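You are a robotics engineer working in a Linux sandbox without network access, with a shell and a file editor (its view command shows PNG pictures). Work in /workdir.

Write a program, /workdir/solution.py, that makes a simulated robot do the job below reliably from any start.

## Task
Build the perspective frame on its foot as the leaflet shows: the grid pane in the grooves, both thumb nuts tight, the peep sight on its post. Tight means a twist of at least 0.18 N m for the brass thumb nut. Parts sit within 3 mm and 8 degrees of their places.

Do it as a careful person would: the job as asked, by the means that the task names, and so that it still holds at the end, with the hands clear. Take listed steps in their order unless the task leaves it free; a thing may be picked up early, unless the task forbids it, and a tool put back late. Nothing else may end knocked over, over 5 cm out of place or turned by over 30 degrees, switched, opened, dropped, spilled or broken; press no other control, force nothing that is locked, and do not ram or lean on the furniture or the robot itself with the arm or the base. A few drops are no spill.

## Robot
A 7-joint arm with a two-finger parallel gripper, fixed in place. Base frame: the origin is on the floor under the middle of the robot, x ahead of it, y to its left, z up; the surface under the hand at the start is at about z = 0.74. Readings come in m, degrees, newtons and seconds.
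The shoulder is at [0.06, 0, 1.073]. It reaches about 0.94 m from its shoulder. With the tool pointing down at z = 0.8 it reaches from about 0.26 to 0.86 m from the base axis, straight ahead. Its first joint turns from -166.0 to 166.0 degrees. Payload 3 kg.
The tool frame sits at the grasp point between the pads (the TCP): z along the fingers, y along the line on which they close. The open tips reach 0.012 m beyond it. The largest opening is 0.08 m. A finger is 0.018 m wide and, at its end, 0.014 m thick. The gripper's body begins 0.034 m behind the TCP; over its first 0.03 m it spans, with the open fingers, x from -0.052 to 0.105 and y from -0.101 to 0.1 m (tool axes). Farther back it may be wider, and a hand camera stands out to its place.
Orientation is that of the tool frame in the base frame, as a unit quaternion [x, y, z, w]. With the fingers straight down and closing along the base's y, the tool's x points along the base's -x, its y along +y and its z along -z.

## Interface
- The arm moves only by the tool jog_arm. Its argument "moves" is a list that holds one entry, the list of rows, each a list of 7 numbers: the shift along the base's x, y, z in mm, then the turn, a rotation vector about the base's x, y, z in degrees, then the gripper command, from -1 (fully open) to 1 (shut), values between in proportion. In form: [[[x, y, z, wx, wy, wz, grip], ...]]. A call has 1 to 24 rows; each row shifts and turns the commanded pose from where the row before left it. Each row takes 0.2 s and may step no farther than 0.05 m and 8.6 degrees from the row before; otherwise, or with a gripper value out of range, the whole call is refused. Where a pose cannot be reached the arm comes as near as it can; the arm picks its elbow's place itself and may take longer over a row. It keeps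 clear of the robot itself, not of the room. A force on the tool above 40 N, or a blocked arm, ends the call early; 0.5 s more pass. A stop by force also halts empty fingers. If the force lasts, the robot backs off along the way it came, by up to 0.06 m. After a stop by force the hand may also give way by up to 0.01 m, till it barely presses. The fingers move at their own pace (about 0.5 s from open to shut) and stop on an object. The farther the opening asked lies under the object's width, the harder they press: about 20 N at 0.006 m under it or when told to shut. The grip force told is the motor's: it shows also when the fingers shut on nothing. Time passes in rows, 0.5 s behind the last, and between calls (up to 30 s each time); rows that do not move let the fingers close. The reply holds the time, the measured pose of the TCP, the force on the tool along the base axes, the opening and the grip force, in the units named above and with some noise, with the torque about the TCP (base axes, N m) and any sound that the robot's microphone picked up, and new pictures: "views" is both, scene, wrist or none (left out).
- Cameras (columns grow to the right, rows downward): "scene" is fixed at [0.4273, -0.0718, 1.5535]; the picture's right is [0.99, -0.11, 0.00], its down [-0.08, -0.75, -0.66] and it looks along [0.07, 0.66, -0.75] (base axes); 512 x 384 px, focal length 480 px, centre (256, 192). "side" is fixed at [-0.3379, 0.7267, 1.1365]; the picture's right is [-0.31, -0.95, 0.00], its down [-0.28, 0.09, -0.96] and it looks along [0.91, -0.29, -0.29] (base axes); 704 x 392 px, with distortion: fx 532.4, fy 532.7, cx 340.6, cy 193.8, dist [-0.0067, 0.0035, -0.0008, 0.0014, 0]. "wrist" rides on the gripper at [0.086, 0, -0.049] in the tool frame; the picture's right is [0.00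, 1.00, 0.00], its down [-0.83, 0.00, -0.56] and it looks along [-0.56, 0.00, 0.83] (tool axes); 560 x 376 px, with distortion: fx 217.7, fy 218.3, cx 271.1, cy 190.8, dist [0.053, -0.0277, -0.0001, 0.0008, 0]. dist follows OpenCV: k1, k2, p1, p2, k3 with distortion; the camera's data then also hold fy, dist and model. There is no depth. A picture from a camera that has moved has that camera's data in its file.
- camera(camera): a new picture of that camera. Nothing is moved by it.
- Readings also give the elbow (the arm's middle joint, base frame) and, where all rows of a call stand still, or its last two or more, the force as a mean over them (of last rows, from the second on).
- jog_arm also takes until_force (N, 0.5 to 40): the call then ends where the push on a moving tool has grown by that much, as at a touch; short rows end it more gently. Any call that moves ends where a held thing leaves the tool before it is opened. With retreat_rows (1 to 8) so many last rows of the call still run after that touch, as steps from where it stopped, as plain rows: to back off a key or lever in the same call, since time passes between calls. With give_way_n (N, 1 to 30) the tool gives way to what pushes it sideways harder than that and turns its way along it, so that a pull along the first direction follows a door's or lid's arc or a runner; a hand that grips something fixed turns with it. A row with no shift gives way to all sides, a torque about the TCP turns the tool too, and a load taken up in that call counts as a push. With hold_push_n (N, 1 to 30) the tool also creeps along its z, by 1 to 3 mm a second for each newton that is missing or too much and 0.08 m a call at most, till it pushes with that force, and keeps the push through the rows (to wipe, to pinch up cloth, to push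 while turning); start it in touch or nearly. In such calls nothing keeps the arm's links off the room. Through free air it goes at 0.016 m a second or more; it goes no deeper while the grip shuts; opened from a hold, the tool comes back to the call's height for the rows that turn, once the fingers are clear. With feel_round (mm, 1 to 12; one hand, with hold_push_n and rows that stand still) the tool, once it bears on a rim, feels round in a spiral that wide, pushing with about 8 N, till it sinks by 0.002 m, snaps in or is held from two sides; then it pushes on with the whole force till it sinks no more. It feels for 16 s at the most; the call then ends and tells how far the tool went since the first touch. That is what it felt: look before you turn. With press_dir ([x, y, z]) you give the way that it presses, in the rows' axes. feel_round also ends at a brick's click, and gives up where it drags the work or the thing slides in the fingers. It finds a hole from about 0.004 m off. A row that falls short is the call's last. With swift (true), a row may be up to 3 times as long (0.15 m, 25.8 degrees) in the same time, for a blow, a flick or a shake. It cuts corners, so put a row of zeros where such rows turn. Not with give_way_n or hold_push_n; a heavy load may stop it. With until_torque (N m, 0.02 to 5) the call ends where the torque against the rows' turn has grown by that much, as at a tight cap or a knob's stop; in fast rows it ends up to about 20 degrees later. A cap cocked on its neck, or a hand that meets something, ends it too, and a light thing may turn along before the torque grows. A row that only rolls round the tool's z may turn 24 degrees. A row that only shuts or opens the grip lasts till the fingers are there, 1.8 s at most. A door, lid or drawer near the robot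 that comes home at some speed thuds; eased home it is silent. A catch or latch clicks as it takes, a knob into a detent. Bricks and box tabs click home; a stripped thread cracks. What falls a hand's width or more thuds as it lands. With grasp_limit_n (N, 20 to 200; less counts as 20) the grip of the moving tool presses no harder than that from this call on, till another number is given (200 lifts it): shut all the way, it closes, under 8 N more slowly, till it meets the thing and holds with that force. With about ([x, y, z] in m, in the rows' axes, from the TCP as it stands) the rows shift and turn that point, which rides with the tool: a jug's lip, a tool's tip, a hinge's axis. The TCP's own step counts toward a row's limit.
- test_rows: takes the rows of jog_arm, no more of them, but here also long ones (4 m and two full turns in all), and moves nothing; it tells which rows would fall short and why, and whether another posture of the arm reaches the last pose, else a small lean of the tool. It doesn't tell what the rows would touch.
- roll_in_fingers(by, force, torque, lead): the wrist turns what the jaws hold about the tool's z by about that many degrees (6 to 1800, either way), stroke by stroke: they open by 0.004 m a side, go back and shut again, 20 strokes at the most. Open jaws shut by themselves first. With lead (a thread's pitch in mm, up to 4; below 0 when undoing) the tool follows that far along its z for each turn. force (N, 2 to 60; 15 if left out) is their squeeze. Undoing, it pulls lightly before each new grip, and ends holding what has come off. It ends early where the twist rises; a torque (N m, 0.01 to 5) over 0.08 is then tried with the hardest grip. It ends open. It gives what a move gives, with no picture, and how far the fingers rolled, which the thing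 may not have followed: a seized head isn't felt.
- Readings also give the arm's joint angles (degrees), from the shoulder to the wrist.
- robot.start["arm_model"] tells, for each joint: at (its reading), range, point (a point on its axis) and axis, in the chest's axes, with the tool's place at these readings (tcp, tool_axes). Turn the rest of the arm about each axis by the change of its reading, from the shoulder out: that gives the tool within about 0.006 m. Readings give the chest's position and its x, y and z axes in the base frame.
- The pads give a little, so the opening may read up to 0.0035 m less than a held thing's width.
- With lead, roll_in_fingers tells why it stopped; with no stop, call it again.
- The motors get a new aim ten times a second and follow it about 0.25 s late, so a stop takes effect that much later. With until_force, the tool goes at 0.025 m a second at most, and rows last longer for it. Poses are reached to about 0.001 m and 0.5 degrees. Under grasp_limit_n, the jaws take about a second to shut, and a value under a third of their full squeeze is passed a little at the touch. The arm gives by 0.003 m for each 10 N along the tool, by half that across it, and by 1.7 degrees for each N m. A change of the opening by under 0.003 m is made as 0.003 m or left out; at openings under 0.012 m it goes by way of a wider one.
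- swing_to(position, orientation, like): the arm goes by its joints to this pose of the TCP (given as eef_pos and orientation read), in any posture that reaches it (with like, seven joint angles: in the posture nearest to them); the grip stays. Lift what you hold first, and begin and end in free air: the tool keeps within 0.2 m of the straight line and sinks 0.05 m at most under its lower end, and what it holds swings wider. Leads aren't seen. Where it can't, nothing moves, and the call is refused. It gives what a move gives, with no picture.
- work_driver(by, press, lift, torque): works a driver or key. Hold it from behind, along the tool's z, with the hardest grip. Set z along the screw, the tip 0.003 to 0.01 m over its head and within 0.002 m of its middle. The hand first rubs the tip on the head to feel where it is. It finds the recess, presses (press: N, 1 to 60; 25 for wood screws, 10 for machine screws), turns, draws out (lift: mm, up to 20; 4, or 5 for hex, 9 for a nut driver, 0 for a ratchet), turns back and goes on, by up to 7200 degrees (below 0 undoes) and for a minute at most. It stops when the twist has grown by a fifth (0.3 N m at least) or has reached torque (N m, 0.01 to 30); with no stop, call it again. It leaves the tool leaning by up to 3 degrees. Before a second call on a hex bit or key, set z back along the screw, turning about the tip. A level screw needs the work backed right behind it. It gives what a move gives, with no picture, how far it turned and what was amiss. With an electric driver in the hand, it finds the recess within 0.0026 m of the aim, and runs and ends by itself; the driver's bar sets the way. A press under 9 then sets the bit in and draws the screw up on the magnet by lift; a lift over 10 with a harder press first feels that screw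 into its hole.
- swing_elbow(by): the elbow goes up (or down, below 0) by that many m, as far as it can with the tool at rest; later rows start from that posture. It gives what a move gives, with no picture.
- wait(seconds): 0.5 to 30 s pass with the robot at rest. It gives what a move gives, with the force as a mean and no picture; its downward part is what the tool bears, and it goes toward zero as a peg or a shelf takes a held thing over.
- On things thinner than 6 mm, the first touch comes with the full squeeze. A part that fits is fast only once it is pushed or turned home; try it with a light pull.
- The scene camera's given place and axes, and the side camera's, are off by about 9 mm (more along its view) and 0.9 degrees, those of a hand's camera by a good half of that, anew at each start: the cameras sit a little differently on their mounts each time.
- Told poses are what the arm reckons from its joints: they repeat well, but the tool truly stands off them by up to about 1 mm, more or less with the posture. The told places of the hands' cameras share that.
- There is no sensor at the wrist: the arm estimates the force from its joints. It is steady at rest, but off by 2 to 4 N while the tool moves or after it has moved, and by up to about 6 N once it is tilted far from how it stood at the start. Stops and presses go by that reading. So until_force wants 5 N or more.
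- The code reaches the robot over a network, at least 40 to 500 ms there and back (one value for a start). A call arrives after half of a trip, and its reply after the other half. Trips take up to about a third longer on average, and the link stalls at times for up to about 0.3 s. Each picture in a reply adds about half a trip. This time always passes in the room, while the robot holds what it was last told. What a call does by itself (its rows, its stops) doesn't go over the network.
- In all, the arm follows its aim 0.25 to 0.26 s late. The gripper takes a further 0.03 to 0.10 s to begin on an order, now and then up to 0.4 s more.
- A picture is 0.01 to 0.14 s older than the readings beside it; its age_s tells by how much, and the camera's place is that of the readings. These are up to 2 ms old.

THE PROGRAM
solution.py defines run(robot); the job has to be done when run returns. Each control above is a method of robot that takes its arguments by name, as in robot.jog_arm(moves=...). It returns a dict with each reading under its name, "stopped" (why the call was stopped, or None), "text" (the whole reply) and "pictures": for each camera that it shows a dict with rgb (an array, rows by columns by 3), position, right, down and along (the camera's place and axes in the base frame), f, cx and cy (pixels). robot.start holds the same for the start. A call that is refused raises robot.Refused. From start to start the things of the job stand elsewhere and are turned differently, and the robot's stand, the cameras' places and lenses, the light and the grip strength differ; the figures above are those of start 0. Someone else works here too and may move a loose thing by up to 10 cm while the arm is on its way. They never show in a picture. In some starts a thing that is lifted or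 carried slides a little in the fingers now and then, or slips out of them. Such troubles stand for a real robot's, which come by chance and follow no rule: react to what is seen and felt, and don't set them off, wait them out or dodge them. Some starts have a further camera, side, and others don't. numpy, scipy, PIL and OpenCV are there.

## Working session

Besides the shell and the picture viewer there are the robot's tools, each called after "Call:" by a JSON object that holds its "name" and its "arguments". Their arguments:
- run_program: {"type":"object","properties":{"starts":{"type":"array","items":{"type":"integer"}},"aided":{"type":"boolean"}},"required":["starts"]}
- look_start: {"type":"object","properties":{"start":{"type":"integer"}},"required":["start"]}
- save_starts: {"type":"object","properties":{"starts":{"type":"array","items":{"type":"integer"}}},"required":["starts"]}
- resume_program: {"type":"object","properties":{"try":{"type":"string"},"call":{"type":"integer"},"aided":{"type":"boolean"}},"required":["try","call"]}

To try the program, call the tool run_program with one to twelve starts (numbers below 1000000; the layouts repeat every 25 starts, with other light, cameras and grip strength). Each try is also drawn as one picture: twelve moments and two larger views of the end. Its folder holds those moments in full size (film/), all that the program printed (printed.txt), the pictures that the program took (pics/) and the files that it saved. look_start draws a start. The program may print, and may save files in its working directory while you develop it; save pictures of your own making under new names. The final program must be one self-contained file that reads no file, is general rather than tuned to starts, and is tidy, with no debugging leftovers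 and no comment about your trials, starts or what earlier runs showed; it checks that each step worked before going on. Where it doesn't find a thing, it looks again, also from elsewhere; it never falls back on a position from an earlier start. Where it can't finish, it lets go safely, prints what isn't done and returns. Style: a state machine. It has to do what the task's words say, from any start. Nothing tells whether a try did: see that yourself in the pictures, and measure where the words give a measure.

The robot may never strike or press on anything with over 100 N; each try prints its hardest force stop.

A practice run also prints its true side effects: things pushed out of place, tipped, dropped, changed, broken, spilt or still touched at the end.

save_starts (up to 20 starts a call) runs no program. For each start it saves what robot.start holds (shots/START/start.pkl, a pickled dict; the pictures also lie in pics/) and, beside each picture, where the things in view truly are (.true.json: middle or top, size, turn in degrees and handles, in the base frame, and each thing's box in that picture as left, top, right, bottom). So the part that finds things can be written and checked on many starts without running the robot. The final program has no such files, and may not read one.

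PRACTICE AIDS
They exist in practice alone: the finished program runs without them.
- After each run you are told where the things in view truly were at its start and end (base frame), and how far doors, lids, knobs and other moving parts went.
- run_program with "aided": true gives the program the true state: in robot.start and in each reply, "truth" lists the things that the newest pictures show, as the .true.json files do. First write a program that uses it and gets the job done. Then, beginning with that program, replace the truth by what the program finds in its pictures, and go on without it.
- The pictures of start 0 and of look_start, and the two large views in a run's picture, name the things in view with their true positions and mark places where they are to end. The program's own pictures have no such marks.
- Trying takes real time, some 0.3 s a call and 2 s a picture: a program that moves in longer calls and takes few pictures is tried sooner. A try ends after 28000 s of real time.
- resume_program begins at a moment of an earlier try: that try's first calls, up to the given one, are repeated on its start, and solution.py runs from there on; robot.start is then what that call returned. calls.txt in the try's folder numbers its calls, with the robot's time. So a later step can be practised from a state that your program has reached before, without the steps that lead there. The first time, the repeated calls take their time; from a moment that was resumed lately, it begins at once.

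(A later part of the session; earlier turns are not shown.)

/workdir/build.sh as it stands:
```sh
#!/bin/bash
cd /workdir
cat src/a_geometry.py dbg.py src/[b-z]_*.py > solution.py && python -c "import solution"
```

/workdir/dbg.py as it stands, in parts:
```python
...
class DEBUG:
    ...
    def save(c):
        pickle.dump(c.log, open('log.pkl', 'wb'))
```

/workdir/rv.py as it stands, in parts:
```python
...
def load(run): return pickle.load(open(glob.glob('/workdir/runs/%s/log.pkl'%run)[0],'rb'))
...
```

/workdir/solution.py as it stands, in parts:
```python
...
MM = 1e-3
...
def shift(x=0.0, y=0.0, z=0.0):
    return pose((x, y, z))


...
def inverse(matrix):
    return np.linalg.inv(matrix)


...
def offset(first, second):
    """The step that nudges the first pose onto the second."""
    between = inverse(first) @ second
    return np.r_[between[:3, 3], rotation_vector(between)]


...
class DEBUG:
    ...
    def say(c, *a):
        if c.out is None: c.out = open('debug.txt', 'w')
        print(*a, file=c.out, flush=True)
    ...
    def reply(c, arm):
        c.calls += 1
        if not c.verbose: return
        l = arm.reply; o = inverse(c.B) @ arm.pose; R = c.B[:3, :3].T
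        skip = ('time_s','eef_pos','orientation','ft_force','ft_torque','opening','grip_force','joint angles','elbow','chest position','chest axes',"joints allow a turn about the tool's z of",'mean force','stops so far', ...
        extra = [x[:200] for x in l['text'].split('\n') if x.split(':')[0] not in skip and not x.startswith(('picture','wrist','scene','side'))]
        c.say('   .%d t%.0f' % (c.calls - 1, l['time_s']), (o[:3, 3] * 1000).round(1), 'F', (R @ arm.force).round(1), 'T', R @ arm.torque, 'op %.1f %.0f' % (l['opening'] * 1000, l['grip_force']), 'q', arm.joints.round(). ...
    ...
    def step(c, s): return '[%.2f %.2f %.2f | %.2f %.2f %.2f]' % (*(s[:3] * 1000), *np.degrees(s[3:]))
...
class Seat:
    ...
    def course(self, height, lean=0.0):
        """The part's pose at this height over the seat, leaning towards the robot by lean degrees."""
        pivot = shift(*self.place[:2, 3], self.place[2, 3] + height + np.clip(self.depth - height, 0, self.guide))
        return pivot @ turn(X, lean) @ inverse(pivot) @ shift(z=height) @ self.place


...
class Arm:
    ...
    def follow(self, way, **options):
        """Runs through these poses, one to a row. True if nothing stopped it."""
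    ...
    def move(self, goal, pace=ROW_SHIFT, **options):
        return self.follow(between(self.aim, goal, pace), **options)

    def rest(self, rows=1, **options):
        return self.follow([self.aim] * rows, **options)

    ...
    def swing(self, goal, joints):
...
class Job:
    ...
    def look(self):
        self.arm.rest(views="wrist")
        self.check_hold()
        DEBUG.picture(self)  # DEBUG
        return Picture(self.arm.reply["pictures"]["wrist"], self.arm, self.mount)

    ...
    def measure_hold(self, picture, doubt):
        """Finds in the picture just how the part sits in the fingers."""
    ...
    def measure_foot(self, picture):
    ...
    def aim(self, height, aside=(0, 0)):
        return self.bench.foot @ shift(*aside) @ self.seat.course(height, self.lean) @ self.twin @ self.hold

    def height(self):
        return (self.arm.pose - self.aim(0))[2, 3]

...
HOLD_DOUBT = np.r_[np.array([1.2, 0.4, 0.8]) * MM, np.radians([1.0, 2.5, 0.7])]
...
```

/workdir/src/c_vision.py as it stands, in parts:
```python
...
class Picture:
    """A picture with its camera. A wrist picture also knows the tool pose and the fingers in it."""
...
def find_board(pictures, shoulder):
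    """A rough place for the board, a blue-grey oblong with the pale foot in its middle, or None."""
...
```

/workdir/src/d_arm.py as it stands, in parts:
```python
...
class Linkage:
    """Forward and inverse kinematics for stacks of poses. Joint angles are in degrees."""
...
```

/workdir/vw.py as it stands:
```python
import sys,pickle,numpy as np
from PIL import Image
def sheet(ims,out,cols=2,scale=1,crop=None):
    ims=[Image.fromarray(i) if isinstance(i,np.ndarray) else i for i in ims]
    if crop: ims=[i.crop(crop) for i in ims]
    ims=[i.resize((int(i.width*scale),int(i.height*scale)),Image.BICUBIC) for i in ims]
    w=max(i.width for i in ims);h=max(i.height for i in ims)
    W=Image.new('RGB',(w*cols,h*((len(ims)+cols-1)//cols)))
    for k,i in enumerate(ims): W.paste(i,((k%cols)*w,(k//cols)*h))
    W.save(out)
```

```bash
cd /workdir && for s in 6 19; do sed -n '/== pick/,$p' runs/014_start$s/debug.txt | grep -v "^   \.\|truth" | awk '/^  foot/{ if(n++>1) next} {print}' | cut -c1-170; done
```

```text
== pick the sill call 18
  picking 1.5 (-169.6,-28.8,27.8) z[ 0.  0. -1.] x90 grasp [-28.5   0.   15. ] 0.0268 0.045
  refit 0.67 0.62 [-0.04 -0.32 0.25 | 0.00 -0.01 -0.03] [0.16 -0.16 -0.28 | 0.00 0.00 -0.03]
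  opening 26.200000000000003
  hold 0.62 [-0.84 0.47 -0.10 | 0.33 -0.12 0.03]
== carry the sill call 27
  seating 0.00026841719601671655 0 0.036
== probe the sill call 30
  hold 0.67 [0.02 -0.02 0.03 | -0.75 0.01 0.01]
  foot 0.93 95 [0.05 -0.21 0.03 | -0.00 0.01 0.03]
try feel [ 0.03 -0.03] False [-0.24 0.29 -0.06 | 0.08 0.12 -0.18] h -9.7 t 78 F[-0.8 -2.3 -1.3][-0.02 -0.29 -0.03]
    after [-0.16 0.04 -0.03 | 0.23 0.06 -0.65] h -9.7 t 95 F[ 0.1 -0.2  5.8][ 0.13 -0.08  0.3 ] 
     False [-0.14 0.17 -0.01 | 0.12 0.02 -0.03] h -9.7 t 96 F[-0.4 -1.8 -0.5][ 0.03 -0.13  0.03]
  hold 0.67 [0.01 0.02 -0.01 | -0.39 0.14 -0.05]
  foot 0.93 96 [-0.09 0.31 0.01 | 0.01 0.00 -0.02]
try helix [0.16 0.03] False [-0.24 0.76 0.27 | -0.10 -0.56 0.64] h -4.4 t 101 F[-1.6 -1.  -1.5][-0.05 -0.18 -0.05]
  hold 0.63 [0.05 -0.04 -0.19 | -0.33 1.53 0.13]
try push [-0.13  0.09] False [-0.74 0.44 0.29 | -0.42 -0.60 0.74] h -9.0 t 106 F[-1.1 -1.6 -1.1][ 0.18 -0.24  0.08]
    after [-0.73 0.54 0.45 | -0.28 -0.91 0.74] h -9.7 t 108 F[-2.1 -1.4  0.9][ 0.12 -0.52  0.08] 
     False [-1.03 0.53 0.39 | -0.33 -0.81 0.74] h -10.6 t 110 F[-2.7 -1.  -0.6][ 0.18 -0.45  0.09]
  hold 0.63 [-0.05 0.02 -0.25 | 0.74 4.32 -0.01]
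try feel [0.33 0.24] False [0.39 0.46 0.09 | -0.22 -0.19 0.79] h -1.6 t 116 F[-3.  -3.3 -2.2][ 0.2  -0.38 -0.04]
  hold 0.60 [0.30 0.02 -0.07 | 0.35 0.40 -0.05]
try helix [-0.18 -0.32] False [-0.53 0.53 0.11 | -0.14 -0.22 0.82] h -1.5 t 120 F[-2.9 -1.6 -2.5][ 0.1  -0.45 -0.12]
  hold 0.64 [-0.52 0.01 0.12 | -0.04 0.41 -0.03]
try push [-0.16  0.01] False [-0.57 0.51 0.38 | 0.01 -0.79 0.70] h -6.5 t 125 F[ 0.2 -1.6 -1. ][ 0.21 -0.16 -0.06]
    after [-0.54 0.49 0.30 | -0.19 -0.63 0.60] h -7.5 t 127 F[-1.1 -1.   1. ][ 0.01 -0.47 -0.17] 
     False [-0.75 0.84 0.30 | -0.19 -0.63 0.60] h -10.9 t 128 F[-0.4 -0.8 -0.6][ 0.    0.   -0.02]
  hold 0.62 [0.52 0.01 -0.41 | 0.18 4.43 0.04]
try feel [-0.58 -0.05] False [-0.39 0.47 0.26 | 0.17 -0.54 1.07] h -5.7 t 134 F[-0.2 -0.8 -2.4][ 0.07 -0.18 -0.04]
    after [-0.46 -1.23 0.02 | -0.83 -0.02 -0.59] h -17.5 t 152 F[ 0.5 -7.3  2. ][0.03 0.18 0.19] 
     False [-0.43 -0.66 -0.08 | -0.63 0.18 -0.25] h -18.3 t 153 F[-0.2 -7.6 -0.7][ 0.05 -0.02 -0.27]
   JAM [-0.49 -0.53 0.35 | -0.37 -0.71 -0.12] h -17.0 t 154 F[ 1.  -5.7 -3.9][ 0.17 -0.24 -0.23]
== pick the sill call 18
  picking 1.5 (-169.9,-28.9,27.8) z[-0.  0. -1.] x90 grasp [-28.5  -0.   15. ] 0.0268 0.045
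  refit 0.82 0.76 [0.06 0.07 -0.07 | 0.00 -0.00 -0.00] [0.02 0.01 -0.10 | 0.00 0.00 -0.01]
  opening 26.200000000000003
  hold 0.69 [-0.77 0.27 0.01 | -0.55 -0.03 -0.11]
== carry the sill call 27
  seating 0.0005937213830793359 0 0.036
== probe the sill call 29
  hold 0.64 [-0.04 -0.03 0.10 | -0.33 -0.04 0.02]
  foot 0.94 88 [0.20 -0.12 -0.09 | 0.01 -0.01 -0.07]
try feel [ 0.03 -0.03] False [0.29 0.49 -0.04 | -0.02 -0.09 -0.06] h -10.0 t 80 F[-0.7 -0.1  2.3][ 0.02 -0.25  0.12]
    after [0.45 0.39 0.01 | -0.06 0.02 -0.06] h -89.7 t 92 F[ 0.1 -0.   2.7][-0.13 -0.17  0.07] 
     True [0.14 0.10 -0.07 | 0.13 -0.14 0.19] h -93.6 t 93 F[-1.3  3.2  4.3][-0.03 -0.35  0.25]
   JAM [0.14 -0.03 0.05 | 0.15 0.11 0.04] h -87.5 t 95 F[0.5 2.3 0.2][-0.09 -0.08  0.16]
```

```bash
cd /workdir && grep -v "^$" runs/014_start6/calls.txt | sed -n 33,36p | cut -c1-400; cat > x2.py <<'E'

def probe(self):
    arm, seat = self.arm, self.seat
    DEBUG.verbose = False
    def err():
        e = offset(self.bench.foot @ seat.course(self.height(), self.lean), arm.pose @ inverse(self.hold) @ inverse(self.twin))
        return DEBUG.step(e) + ' h %.1f t %.0f F' % ((self.height() - seat.depth) * 1000, arm.reply['time_s']) + str((DEBUG.B[:3, :3].T @ arm.force).round(1))
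    rng = np.random.default_rng(0)
    first = True
    for k in range(12):
        mode = ('helix', 'feel2', 'taps')[k % 3]
        aside = rng.normal(0, 0.2, 2) * MM
        picture = self.look(); self.measure_hold(picture, HOLD_DOUBT); self.measure_foot(picture)
        arm.swing(self.aim(seat.depth + 12 * MM, aside), arm.joints)
        ok = arm.move(self.aim(seat.depth - 16 * MM, aside), 2 * MM, until_force=5)
        DEBUG.say('try', mode, ok, err())
        if not ok and self.height() < seat.depth - 5 * MM:
            h = self.height()
            if mode == 'feel2':
                arm.rest(3, hold_push_n=8, feel_round=2, press_dir=[0, 0, -1])
                if first: DEBUG.say(arm.reply['text'][-500:]); first = False
            elif mode == 'helix':
                way = [self.aim(h - (0.8 + 0.1 * i) * MM, aside + min(1.4, 0.7 + 0.1 * i) * MM * np.array([math.cos(i * 0.9), math.sin(i * 0.9)]) * (1 if i < 15 else 0.6)) for i in range(22)]
                arm.follow(way + [self.aim(h - 3 * MM, aside)])
            else:
                for n in range(12):
                    a = aside + 0.45 * MM * np.array([math.cos(n * 2.4), math.sin(n * 2.4)])
                    arm.move(self.aim(h + 3 * MM, a))
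                    if arm.move(self.aim(seat.depth - 16 * MM, a), 2 * MM, until_force=5): break
                DEBUG.say('    taps', n + 1)
            DEBUG.say('    after', err(), arm.stopped[:60])
            if self.height() > seat.depth - 15 * MM:
                ok = arm.move(self.aim(seat.depth - 17 * MM, aside), 2 * MM, until_force=5)
                DEBUG.say('    ', ok, err())
        ok = arm.move(shift(z=seat.depth + 12 * MM - self.height()) @ arm.aim, 8 * MM, until_force=15)
        if not ok:
            DEBUG.say('   JAM', err()); return None
    return None
Job.insert = probe
E
./build.sh && cat x2.py >> solution.py
```

```text
33 78.0 s jog_arm
34 95.2 s jog_arm
35 96.4 s jog_arm
36 97.7 s jog_arm
```

Call:
{"name": "run_program", "arguments": {"starts": [6,19,17,18], "aided": true}}

```text
start 6: the program ran to its end; ended at 183 s after 89 calls; force stops 0; side effects: pf sill is still touched; picture: runs/015_start6/film.png
truly, at the start (base frame, m): lipped sill middle [0.449, 0.605, 0.761], turned 45.0 degrees; head rail middle [0.403, 0.651, 0.758], turned 45.0 degrees; grooved stile middle [0.32, 0.663, 0.807], turned -45.0 degrees; grooved stile middle [0.391, 0.734, 0.807], turned -45.0 degrees; grid pane middle [0.803, 0.378, 0.81], turned -45.0 degrees; sight post middle [0.711, 0.343, 0.791], turned -45.0 degrees; peep sight middle [0.738, 0.192, 0.774], turned -85.0 degrees; brass thumb nut middle [0.763, 0.235, 0.759], turned -175.0 degrees; brass thumb nut middle [0.55, 0.318, 0.759], turned -22.0 degrees
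truly, at the end (base frame, m): lipped sill middle [0.612, 0.527, 0.939], turned -45.0 degrees; head rail middle [0.403, 0.651, 0.758], turned 45.0 degrees; grooved stile middle [0.32, 0.663, 0.807], turned -45.0 degrees; grooved stile middle [0.391, 0.734, 0.807], turned -45.0 degrees; grid pane middle [0.803, 0.378, 0.81], turned -45.0 degrees; sight post middle [0.711, 0.343, 0.791], turned -45.0 degrees; peep sight middle [0.738, 0.192, 0.774], turned -85.0 degrees; brass thumb nut middle [0.763, 0.235, 0.759], turned -175.0 degrees; brass thumb nut middle [0.55, 0.318, 0.759], turned -22.0 degrees; frame foot middle [0.569, 0.484, 0.835], turned -45.0 degrees; frame parts board middle [0.569, 0.484, 0.757], turned -45.0 degrees; perspective frame leaflet middle [0.749, 0.684, 0.873], turned -45.0 degrees

start 19: the program ran to its end; ended at 310 s after 161 calls; force stops 0; side effects: pf sill is still touched; picture: runs/015_start19/film.png
truly, at the start (base frame, m): lipped sill middle [0.414, 0.64, 0.761], turned 45.0 degrees; head rail middle [0.368, 0.686, 0.758], turned 45.0 degrees; grooved stile middle [0.285, 0.698, 0.807], turned -45.0 degrees; grooved stile middle [0.355, 0.769, 0.807], turned -45.0 degrees; grid pane middle [0.767, 0.414, 0.81], turned -45.0 degrees; sight post middle [0.675, 0.378, 0.791], turned -45.0 degrees; peep sight middle [0.506, 0.33, 0.774], turned -125.0 degrees; brass thumb nut middle [0.774, 0.349, 0.759], turned 40.0 degrees; brass thumb nut middle [0.721, 0.241, 0.759], turned 138.0 degrees
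truly, at the end (base frame, m): lipped sill middle [0.576, 0.561, 0.84], turned -45.0 degrees; head rail middle [0.368, 0.686, 0.758], turned 45.0 degrees; grooved stile middle [0.285, 0.698, 0.807], turned -45.0 degrees; grooved stile middle [0.355, 0.769, 0.807], turned -45.0 degrees; grid pane middle [0.767, 0.414, 0.81], turned -45.0 degrees; sight post middle [0.675, 0.378, 0.791], turned -45.0 degrees; peep sight middle [0.506, 0.329, 0.774], turned -125.0 degrees; brass thumb nut middle [0.774, 0.349, 0.759], turned 40.0 degrees; brass thumb nut middle [0.72, 0.241, 0.759], turned 138.0 degrees; frame foot middle [0.534, 0.519, 0.835], turned -45.0 degrees; frame parts board middle [0.534, 0.52, 0.757], turned -45.0 degrees; perspective frame leaflet middle [0.721, 0.707, 0.873], turned -45.0 degrees

start 17: the program crashed; ended at 0 s after 0 calls; force stops 0; side effects: none; picture: runs/015_start17/film.png
truly, at the start (base frame, m): lipped sill middle [0.52, 0.534, 0.761], turned 45.0 degrees; head rail middle [0.474, 0.58, 0.758], turned 45.0 degrees; grooved stile middle [0.391, 0.592, 0.807], turned -45.0 degrees; grooved stile middle [0.461, 0.663, 0.807], turned -45.0 degrees; grid pane middle [0.873, 0.308, 0.81], turned -45.0 degrees; sight post middle [0.781, 0.272, 0.791], turned -45.0 degrees; peep sight middle [0.819, 0.188, 0.774], turned 30.0 degrees; brass thumb nut middle [0.781, 0.218, 0.759], turned 81.0 degrees; brass thumb nut middle [0.704, 0.239, 0.759], turned -5.0 degrees
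truly, at the end (base frame, m): lipped sill middle [0.52, 0.534, 0.761], turned 45.0 degrees; head rail middle [0.474, 0.58, 0.758], turned 45.0 degrees; grooved stile middle [0.391, 0.592, 0.807], turned -45.0 degrees; grooved stile middle [0.461, 0.663, 0.807], turned -45.0 degrees; grid pane middle [0.873, 0.308, 0.81], turned -45.0 degrees; sight post middle [0.781, 0.272, 0.791], turned -45.0 degrees; peep sight middle [0.819, 0.188, 0.774], turned 30.0 degrees; brass thumb nut middle [0.781, 0.218, 0.759], turned 81.0 degrees; brass thumb nut middle [0.704, 0.239, 0.759], turned -5.0 degrees
Traceback (most recent call last):
ValueError: not enough values to unpack (expected 2, got 0)

During handling of the above exception, another exception occurred:

Traceback (most recent call last):
  File "solution.py", line 1645, in run
    job.run()  # DEBUG
    ~~~~~~~^^
  File "solution.py", line 1359, in run
    state = state()
  File "solution.py", line 1469, in survey
    self.mount, bench.board, bench.foot, support = calibrate(pictures, find_board(pictures, arm.linkage.shoulder))
                                                   ~~~~~~~~~^^^^^^^^^^^^^^^^^^^^^^^^^^^^^^^^^^^^^^^^^^^^^^^^^^^^^^
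  File "solution.py", line 699, in calibrate
    pull = -normal @ np.r_[offset(CAMERA_MOUNT, mount), offset(board, places[0]), offset(board, places[1]), slips.ravel()]
                                                        ~~~~~~^^^^^^^^^^^^^^^^^^
  File "solution.py", line 70, in offset
    between = inverse(first) @ second
              ~~~~~~~^^^^^^^
  File "solution.py", line 37, in inverse
    return np.linalg.inv(matrix)
           ~~~~~~~~~~~~~^^^^^^^^
numpy.linalg.LinAlgError: 0-dimensional array given. Array must be at least two-dimensional

start 18: the program ran to its end; ended at 259 s after 115 calls; force stops 0; side effects: pf sill is still touched; picture: runs/015_start18/film.png
truly, at the start (base frame, m): lipped sill middle [0.343, 0.711, 0.761], turned 45.0 degrees; head rail middle [0.297, 0.757, 0.758], turned 45.0 degrees; grooved stile middle [0.214, 0.769, 0.807], turned -45.0 degrees; grooved stile middle [0.285, 0.84, 0.807], turned -45.0 degrees; grid pane middle [0.696, 0.484, 0.81], turned -45.0 degrees; sight post middle [0.605, 0.449, 0.791], turned -45.0 degrees; peep sight middle [0.67, 0.445, 0.774], turned -75.0 degrees; brass thumb nut middle [0.531, 0.305, 0.759], turned 176.0 degrees; brass thumb nut middle [0.682, 0.342, 0.759], turned 176.0 degrees
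truly, at the end (base frame, m): lipped sill middle [0.506, 0.632, 0.938], turned 135.0 degrees; head rail middle [0.297, 0.757, 0.758], turned 45.0 degrees; grooved stile middle [0.214, 0.769, 0.807], turned -45.0 degrees; grooved stile middle [0.285, 0.84, 0.807], turned -45.0 degrees; grid pane middle [0.696, 0.484, 0.81], turned -45.0 degrees; sight post middle [0.605, 0.449, 0.791], turned -45.0 degrees; peep sight middle [0.67, 0.445, 0.774], turned -75.0 degrees; brass thumb nut middle [0.531, 0.305, 0.759], turned 176.0 degrees; brass thumb nut middle [0.682, 0.342, 0.759], turned 176.0 degrees; frame foot middle [0.463, 0.59, 0.835], turned -45.0 degrees; frame parts board middle [0.463, 0.59, 0.757], turned -45.0 degrees; perspective frame leaflet middle [0.65, 0.778, 0.873], turned -45.0 degrees
```

```bash
cd /workdir && for s in 6 19 17 18; do sed -n '/== probe/,$p' runs/015_start$s/debug.txt | grep -v "^   \.\|truth\|^  foot\|^[a-z_ ]*: \[" | awk '/^  hold/{ if($8<0.5&&$8>-0.5) next} {print}' | cut -c1-150; done
```

```text
== probe the sill call 30
try helix False [-0.51 0.33 -0.03 | -0.06 0.06 -0.01] h -9.5 t 82 F[-0.6 -0.6 -0.1]
    after [-0.42 -0.13 0.00 | 0.09 -0.01 -0.01] h -9.6 t 87 F[-1.3 -2.4  4.8] 
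     False [-0.44 -0.17 -0.03 | -0.06 0.06 -0.01] h -9.6 t 88 F[-1.4 -1.4  0.6]
try feel2 True [0.07 -0.01 0.07 | -0.27 -0.15 -0.02] h -16.2 t 94 F[-0.9 -0.2 -2.1]
try taps False [-0.05 0.09 -0.02 | 0.16 0.04 -0.05] h -9.5 t 101 F[-1.3 -2.8 -0.6]
    taps 3
    after [-0.00 -0.41 -0.07 | 0.12 0.14 -0.05] h -16.0 t 108 F[-1.8 -2.4 -1.5] 
try helix False [0.08 0.13 0.01 | -0.21 -0.02 -0.08] h -1.0 t 114 F[-2.5 -1.3 -1.3]
try feel2 False [-0.09 0.06 0.03 | 0.04 -0.06 -0.09] h -10.1 t 120 F[-1.4 -1.7 -4. ]
.5464, 0.8433]
opening: 0.0262
grip_force: 43.1
joints allow a turn about the tool's z of: [220.0, -130.0]
    after [0.30 -0.23 0.49 | -0.44 -1.00 -0.10] h -90.1 t 130 F[-0.3 -2.8 -1.9] 
  hold 0.66 [-0.09 0.01 -0.21 | -0.23 -2.89 0.15]
try taps False [-0.53 0.09 0.01 | 0.11 -0.02 0.06] h -0.9 t 140 F[ 2.  -2.8 -1.1]
try helix False [-0.97 -0.32 0.01 | 0.06 -0.03 -0.10] h -9.7 t 146 F[-1.8 -2.3 -3. ]
    after [-0.19 -0.32 0.01 | 0.05 -0.03 0.05] h -12.4 t 151 F[-1.6 -1.8 -3.3] 
     True [-0.27 -0.11 0.01 | 0.05 -0.03 0.05] h -17.2 t 152 F[-2.  -1.8 -2.7]
try feel2 True [-0.17 -0.25 0.35 | 0.12 -0.71 0.03] h -13.5 t 159 F[-1.4 -4.   2. ]
  hold 0.65 [0.24 -0.00 -0.10 | -0.24 1.26 -0.02]
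try taps True [-0.25 -0.31 0.01 | 0.07 -0.03 -0.11] h -16.1 t 166 F[-0.8 -2.1 -1.5]
try helix False [0.39 0.24 0.03 | 0.23 -0.06 -0.09] h -0.3 t 171 F[ 0.3 -4.2 -0.7]
try feel2 False [-0.31 0.68 -0.00 | 0.33 -0.00 -0.09] h -0.3 t 176 F[-1.4 -1.3 -0.8]
try taps False [-0.46 -0.14 -0.10 | -0.03 0.20 -0.07] h -2.0 t 182 F[-1.5 -0.8 -1.6]
== probe the sill call 76
  hold 0.48 [-0.35 0.07 0.49 | 0.24 -1.74 0.06]
try helix True [0.23 0.44 0.05 | 0.19 0.09 0.08] h -15.7 t 174 F[ 0.4 -1.6  2.3]
try feel2 False [0.33 0.09 -0.14 | -0.11 -0.29 0.17] h -3.4 t 180 F[1.  1.8 3.1]
try taps False [-0.18 0.19 -0.03 | 0.14 -0.06 0.20] h -9.7 t 186 F[1.4 0.1 1.5]
    taps 7
    after [0.42 0.31 -0.10 | -0.18 -0.19 0.06] h -16.3 t 201 F[1.6 1.3 1.8] 
try helix False [0.71 0.54 0.13 | -0.26 0.27 0.06] h -3.0 t 207 F[0.2 1.2 1. ]
try feel2 False [-0.16 -0.20 0.13 | -0.23 0.26 0.06] h -9.3 t 213 F[0.7 2.1 2.9]
41, 0.8443]
opening: 0.0262
grip_force: 40.8
joints allow a turn about the tool's z of: [40.0, -320.0]
    after [0.19 -0.02 1.22 | 0.85 2.44 -0.08] h -89.8 t 223 F[ 1.2  3.7 -0.8] 
  hold 0.60 [0.49 -0.01 1.30 | -0.44 -4.31 -0.04]
try taps False [0.30 0.42 -0.23 | 0.22 -0.46 -0.04] h -10.0 t 233 F[0.4 0.6 0.3]
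    taps 12
    after [0.21 0.16 0.03 | 0.26 0.06 0.06] h -16.6 t 258 F[0.6 0.4 1. ] 
try helix False [-0.47 0.38 0.04 | 0.30 0.08 0.01] h -1.4 t 264 F[-0.   1.3  1. ]
try feel2 False [-0.12 0.00 0.04 | 0.35 0.07 0.02] h -9.8 t 270 F[-0.1 -0.8  2.2]
    after [0.91 -0.28 -0.84 | -0.03 -1.71 0.00] h -90.0 t 280 F[2.  0.4 0.9] 
try taps False [-0.24 -0.19 -0.05 | -0.16 -0.10 0.13] h -0.5 t 288 F[0.6 1.1 0.8]
try helix False [0.50 0.23 -0.10 | 0.12 -0.21 0.13] h -0.3 t 293 F[ 1.8 -0.8  0.6]
try feel2 False [0.37 0.15 0.01 | 0.14 0.02 0.13] h -9.7 t 299 F[ 2.5 -2.   0.6]
    after [1.16 0.43 -1.50 | 0.42 -3.09 -0.17] h -89.4 t 309 F[2.2 1.5 3.3] 
   JAM [1.49 0.19 -1.65 | 0.56 -3.41 -0.02] h -84.9 t 310 F[ 0.4  5.  -8.4]
== probe the sill call 29
try helix True [-0.07 -0.28 -0.09 | -0.15 -0.19 0.13] h -15.8 t 87 F[ 0.7 -0.1 -0.4]
  hold 0.61 [0.23 -0.01 -0.11 | 0.12 2.31 0.01]
try feel2 False [-0.24 -0.57 0.01 | -0.27 0.01 0.09] h -9.1 t 94 F[0.1 0.4 1.2]
0.5257, 0.6131, 0.8433]
opening: 0.0264
grip_force: 31.0
joints allow a turn about the tool's z of: [30.0, -320.0]
    after [-0.79 -0.02 0.70 | -0.23 1.40 0.50] h -89.6 t 103 F[ 1.5  0.1 -0.7] 
try taps False [0.30 0.36 -0.03 | -0.35 -0.06 -0.18] h -9.0 t 113 F[ 1.2 -0.2  1.1]
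    taps 3
    after [-0.09 0.01 0.03 | -0.03 0.07 -0.02] h -16.5 t 120 F[0.6 1.1 0.1] 
try helix False [0.84 0.03 -0.05 | 0.02 -0.10 0.00] h 0.4 t 126 F[0.6 1.4 1.7]
try feel2 False [-0.17 -0.22 -0.04 | 0.02 -0.09 0.03] h -9.0 t 132 F[0.3 0.1 0.7]
    after [-0.21 0.47 -0.22 | 0.04 -0.45 0.28] h -89.6 t 142 F[-0.6  0.1 -0.1] 
try taps False [-0.10 0.14 -0.04 | -0.10 -0.09 -0.27] h -8.9 t 151 F[0.6 0.  0.6]
    taps 2
    after [-0.52 0.29 -0.05 | 0.15 -0.10 -0.15] h -16.2 t 156 F[ 0.6  1.2 -0. ] 
try helix False [-0.13 0.59 -0.11 | 0.16 -0.21 -0.15] h -8.9 t 163 F[-1.1 -0.2  1.6]
    after [-0.35 0.04 -0.08 | 0.01 -0.15 -0.11] h -12.1 t 168 F[0.4 0.4 0.2] 
     True [-0.21 0.03 -0.08 | 0.01 -0.15 -0.11] h -16.9 t 169 F[0.6 0.6 0.1]
try feel2 False [-0.14 -0.01 -0.09 | 0.04 -0.18 -0.06] h -9.0 t 176 F[0.  0.1 0.9]
    after [-0.40 0.31 -0.65 | 0.01 -1.31 0.04] h -89.0 t 185 F[1.8 0.  0.8] 
try taps False [-0.29 0.32 -0.06 | -0.02 -0.12 0.01] h -9.0 t 195 F[ 0.8 -0.8  1.3]
    taps 5
    after [-0.96 -0.02 0.02 | 0.04 0.03 0.01] h -16.2 t 207 F[ 0.6 -0.1  0.4] 
try helix False [0.07 0.45 -0.06 | -0.16 -0.12 0.02] h -9.0 t 213 F[ 0.5 -1.2  1. ]
    after [-0.17 0.22 -0.01 | -0.21 -0.02 0.02] h -11.6 t 218 F[0.4 0.1 0.9] 
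     True [-0.21 0.44 -0.06 | -0.16 -0.12 0.02] h -17.0 t 220 F[0.3 0.3 0.8]
try feel2 False [-0.02 0.18 -0.05 | -0.19 -0.09 -0.02] h -9.0 t 226 F[ 0.8 -0.2  0.2]
    after [-0.36 0.20 -0.07 | -0.30 -0.14 0.19] h -88.7 t 236 F[ 0.6  0.6 -0. ] 
try taps False [-0.50 0.25 -0.01 | 0.05 -0.02 -0.17] h -9.0 t 245 F[0.1 0.  0.4]
    taps 5
    after [-0.43 0.03 -0.01 | 0.05 -0.02 -0.17] h -16.5 t 257 F[ 0.8  0.2 -0.4] 
```

```bash
cd /workdir && sed -n '/== pick/,/== probe/p' runs/015_start19/debug.txt | grep -v "^   \." | grep -v "truth [^l]" | cut -c1-170 | head -50; python - <<'E'
from off import *
s=pickle.load(open('shots/17/start.pkl','rb'))
b=find_board([Picture(s['pictures']['scene'])],Linkage(s).shoulder); print(b,DEBUG.merit)
Image.fromarray(s['pictures']['scene']['rgb']).save('v/a.png')
E
```

```text
== pick the sill call 18
  picking 1.5 (-170.0,-28.9,27.7) z[-0.  0. -1.] x90 grasp [-28.5  -0.   15. ] 0.0268 0.045
      truth lipped sill [-203.5  -53.7   21.3] yaw 90 tilt 0
  refit 0.62 0.03 [-0.02 -0.01 0.03 | 0.00 -0.00 0.00] [-0.01 -0.07 0.03 | 0.00 0.00 -0.03]
== find the sill call 22
  search sill ('0.76', '(-202.8,-52.9,21.5) z[-0.  0.  1.] x90')
== pick the sill call 34
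  picking 7.9 (-202.4,-122.5,33.3) z[ 0.   -0.26 -0.97] x-90 grasp [-69.67   0.    20.69] 0.0268 0.045
  refit 0.72 0.72 [-0.03 0.03 0.01 | -0.00 0.03 -0.01] [0.07 0.13 -0.19 | -0.00 -0.00 0.04]
  opening 26.200000000000003
      truth lipped sill [-202.8  -53.    66.3] yaw 90 tilt 0
  hold 0.66 [-0.09 0.20 -0.17 | -0.22 -0.51 -0.09]
== carry the sill call 43
== park the sill call 43
  parking (-70.3,-62.2,57.3) z[-0.27 -0.   -0.96] x180 (0.0,-62.0,45.5) z[ 0. -0.  1.] x-0
== find the sill call 50
      truth lipped sill [ -0.5 -62.7  45.3] yaw 0 tilt 0
  search sill ('0.67', '(-0.5,-62.3,45.4) z[ 0.  0. -1.] x180')
== pick the sill call 58
SETBACK no way to grasp the sill
== recover the sill call 58
== find the sill call 59
  search sill ('0.67', '(-0.6,-62.5,45.7) z[-0. -0.  1.] x180')
== pick the sill call 66
  picking 1.5 (27.9,-62.5,51.7) z[ 0.  0. -1.] x180 grasp [-28.5  -0.   15. ] 0.0268 0.045
  refit 0.62 0.64 [-0.03 -0.08 -0.02 | 0.00 0.02 -0.00] [-0.01 -0.20 0.08 | -0.00 -0.00 0.02]
  opening 26.200000000000003
      truth lipped sill [ -0.5 -64.1  90.3] yaw 0 tilt 0
  hold 0.71 [-0.11 0.28 0.22 | -0.63 -0.15 0.04]
== carry the sill call 74
  seating 0.0007935759819237894 0 0.036
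== probe the sill call 76
[[ 0.97 -0.23  0.    1.09]
 [ 0.23  0.97  0.    1.09]
 [ 0.    0.    1.    0.74]
 [ 0.    0.    0.    1.  ]] 0.5106645822525024
```

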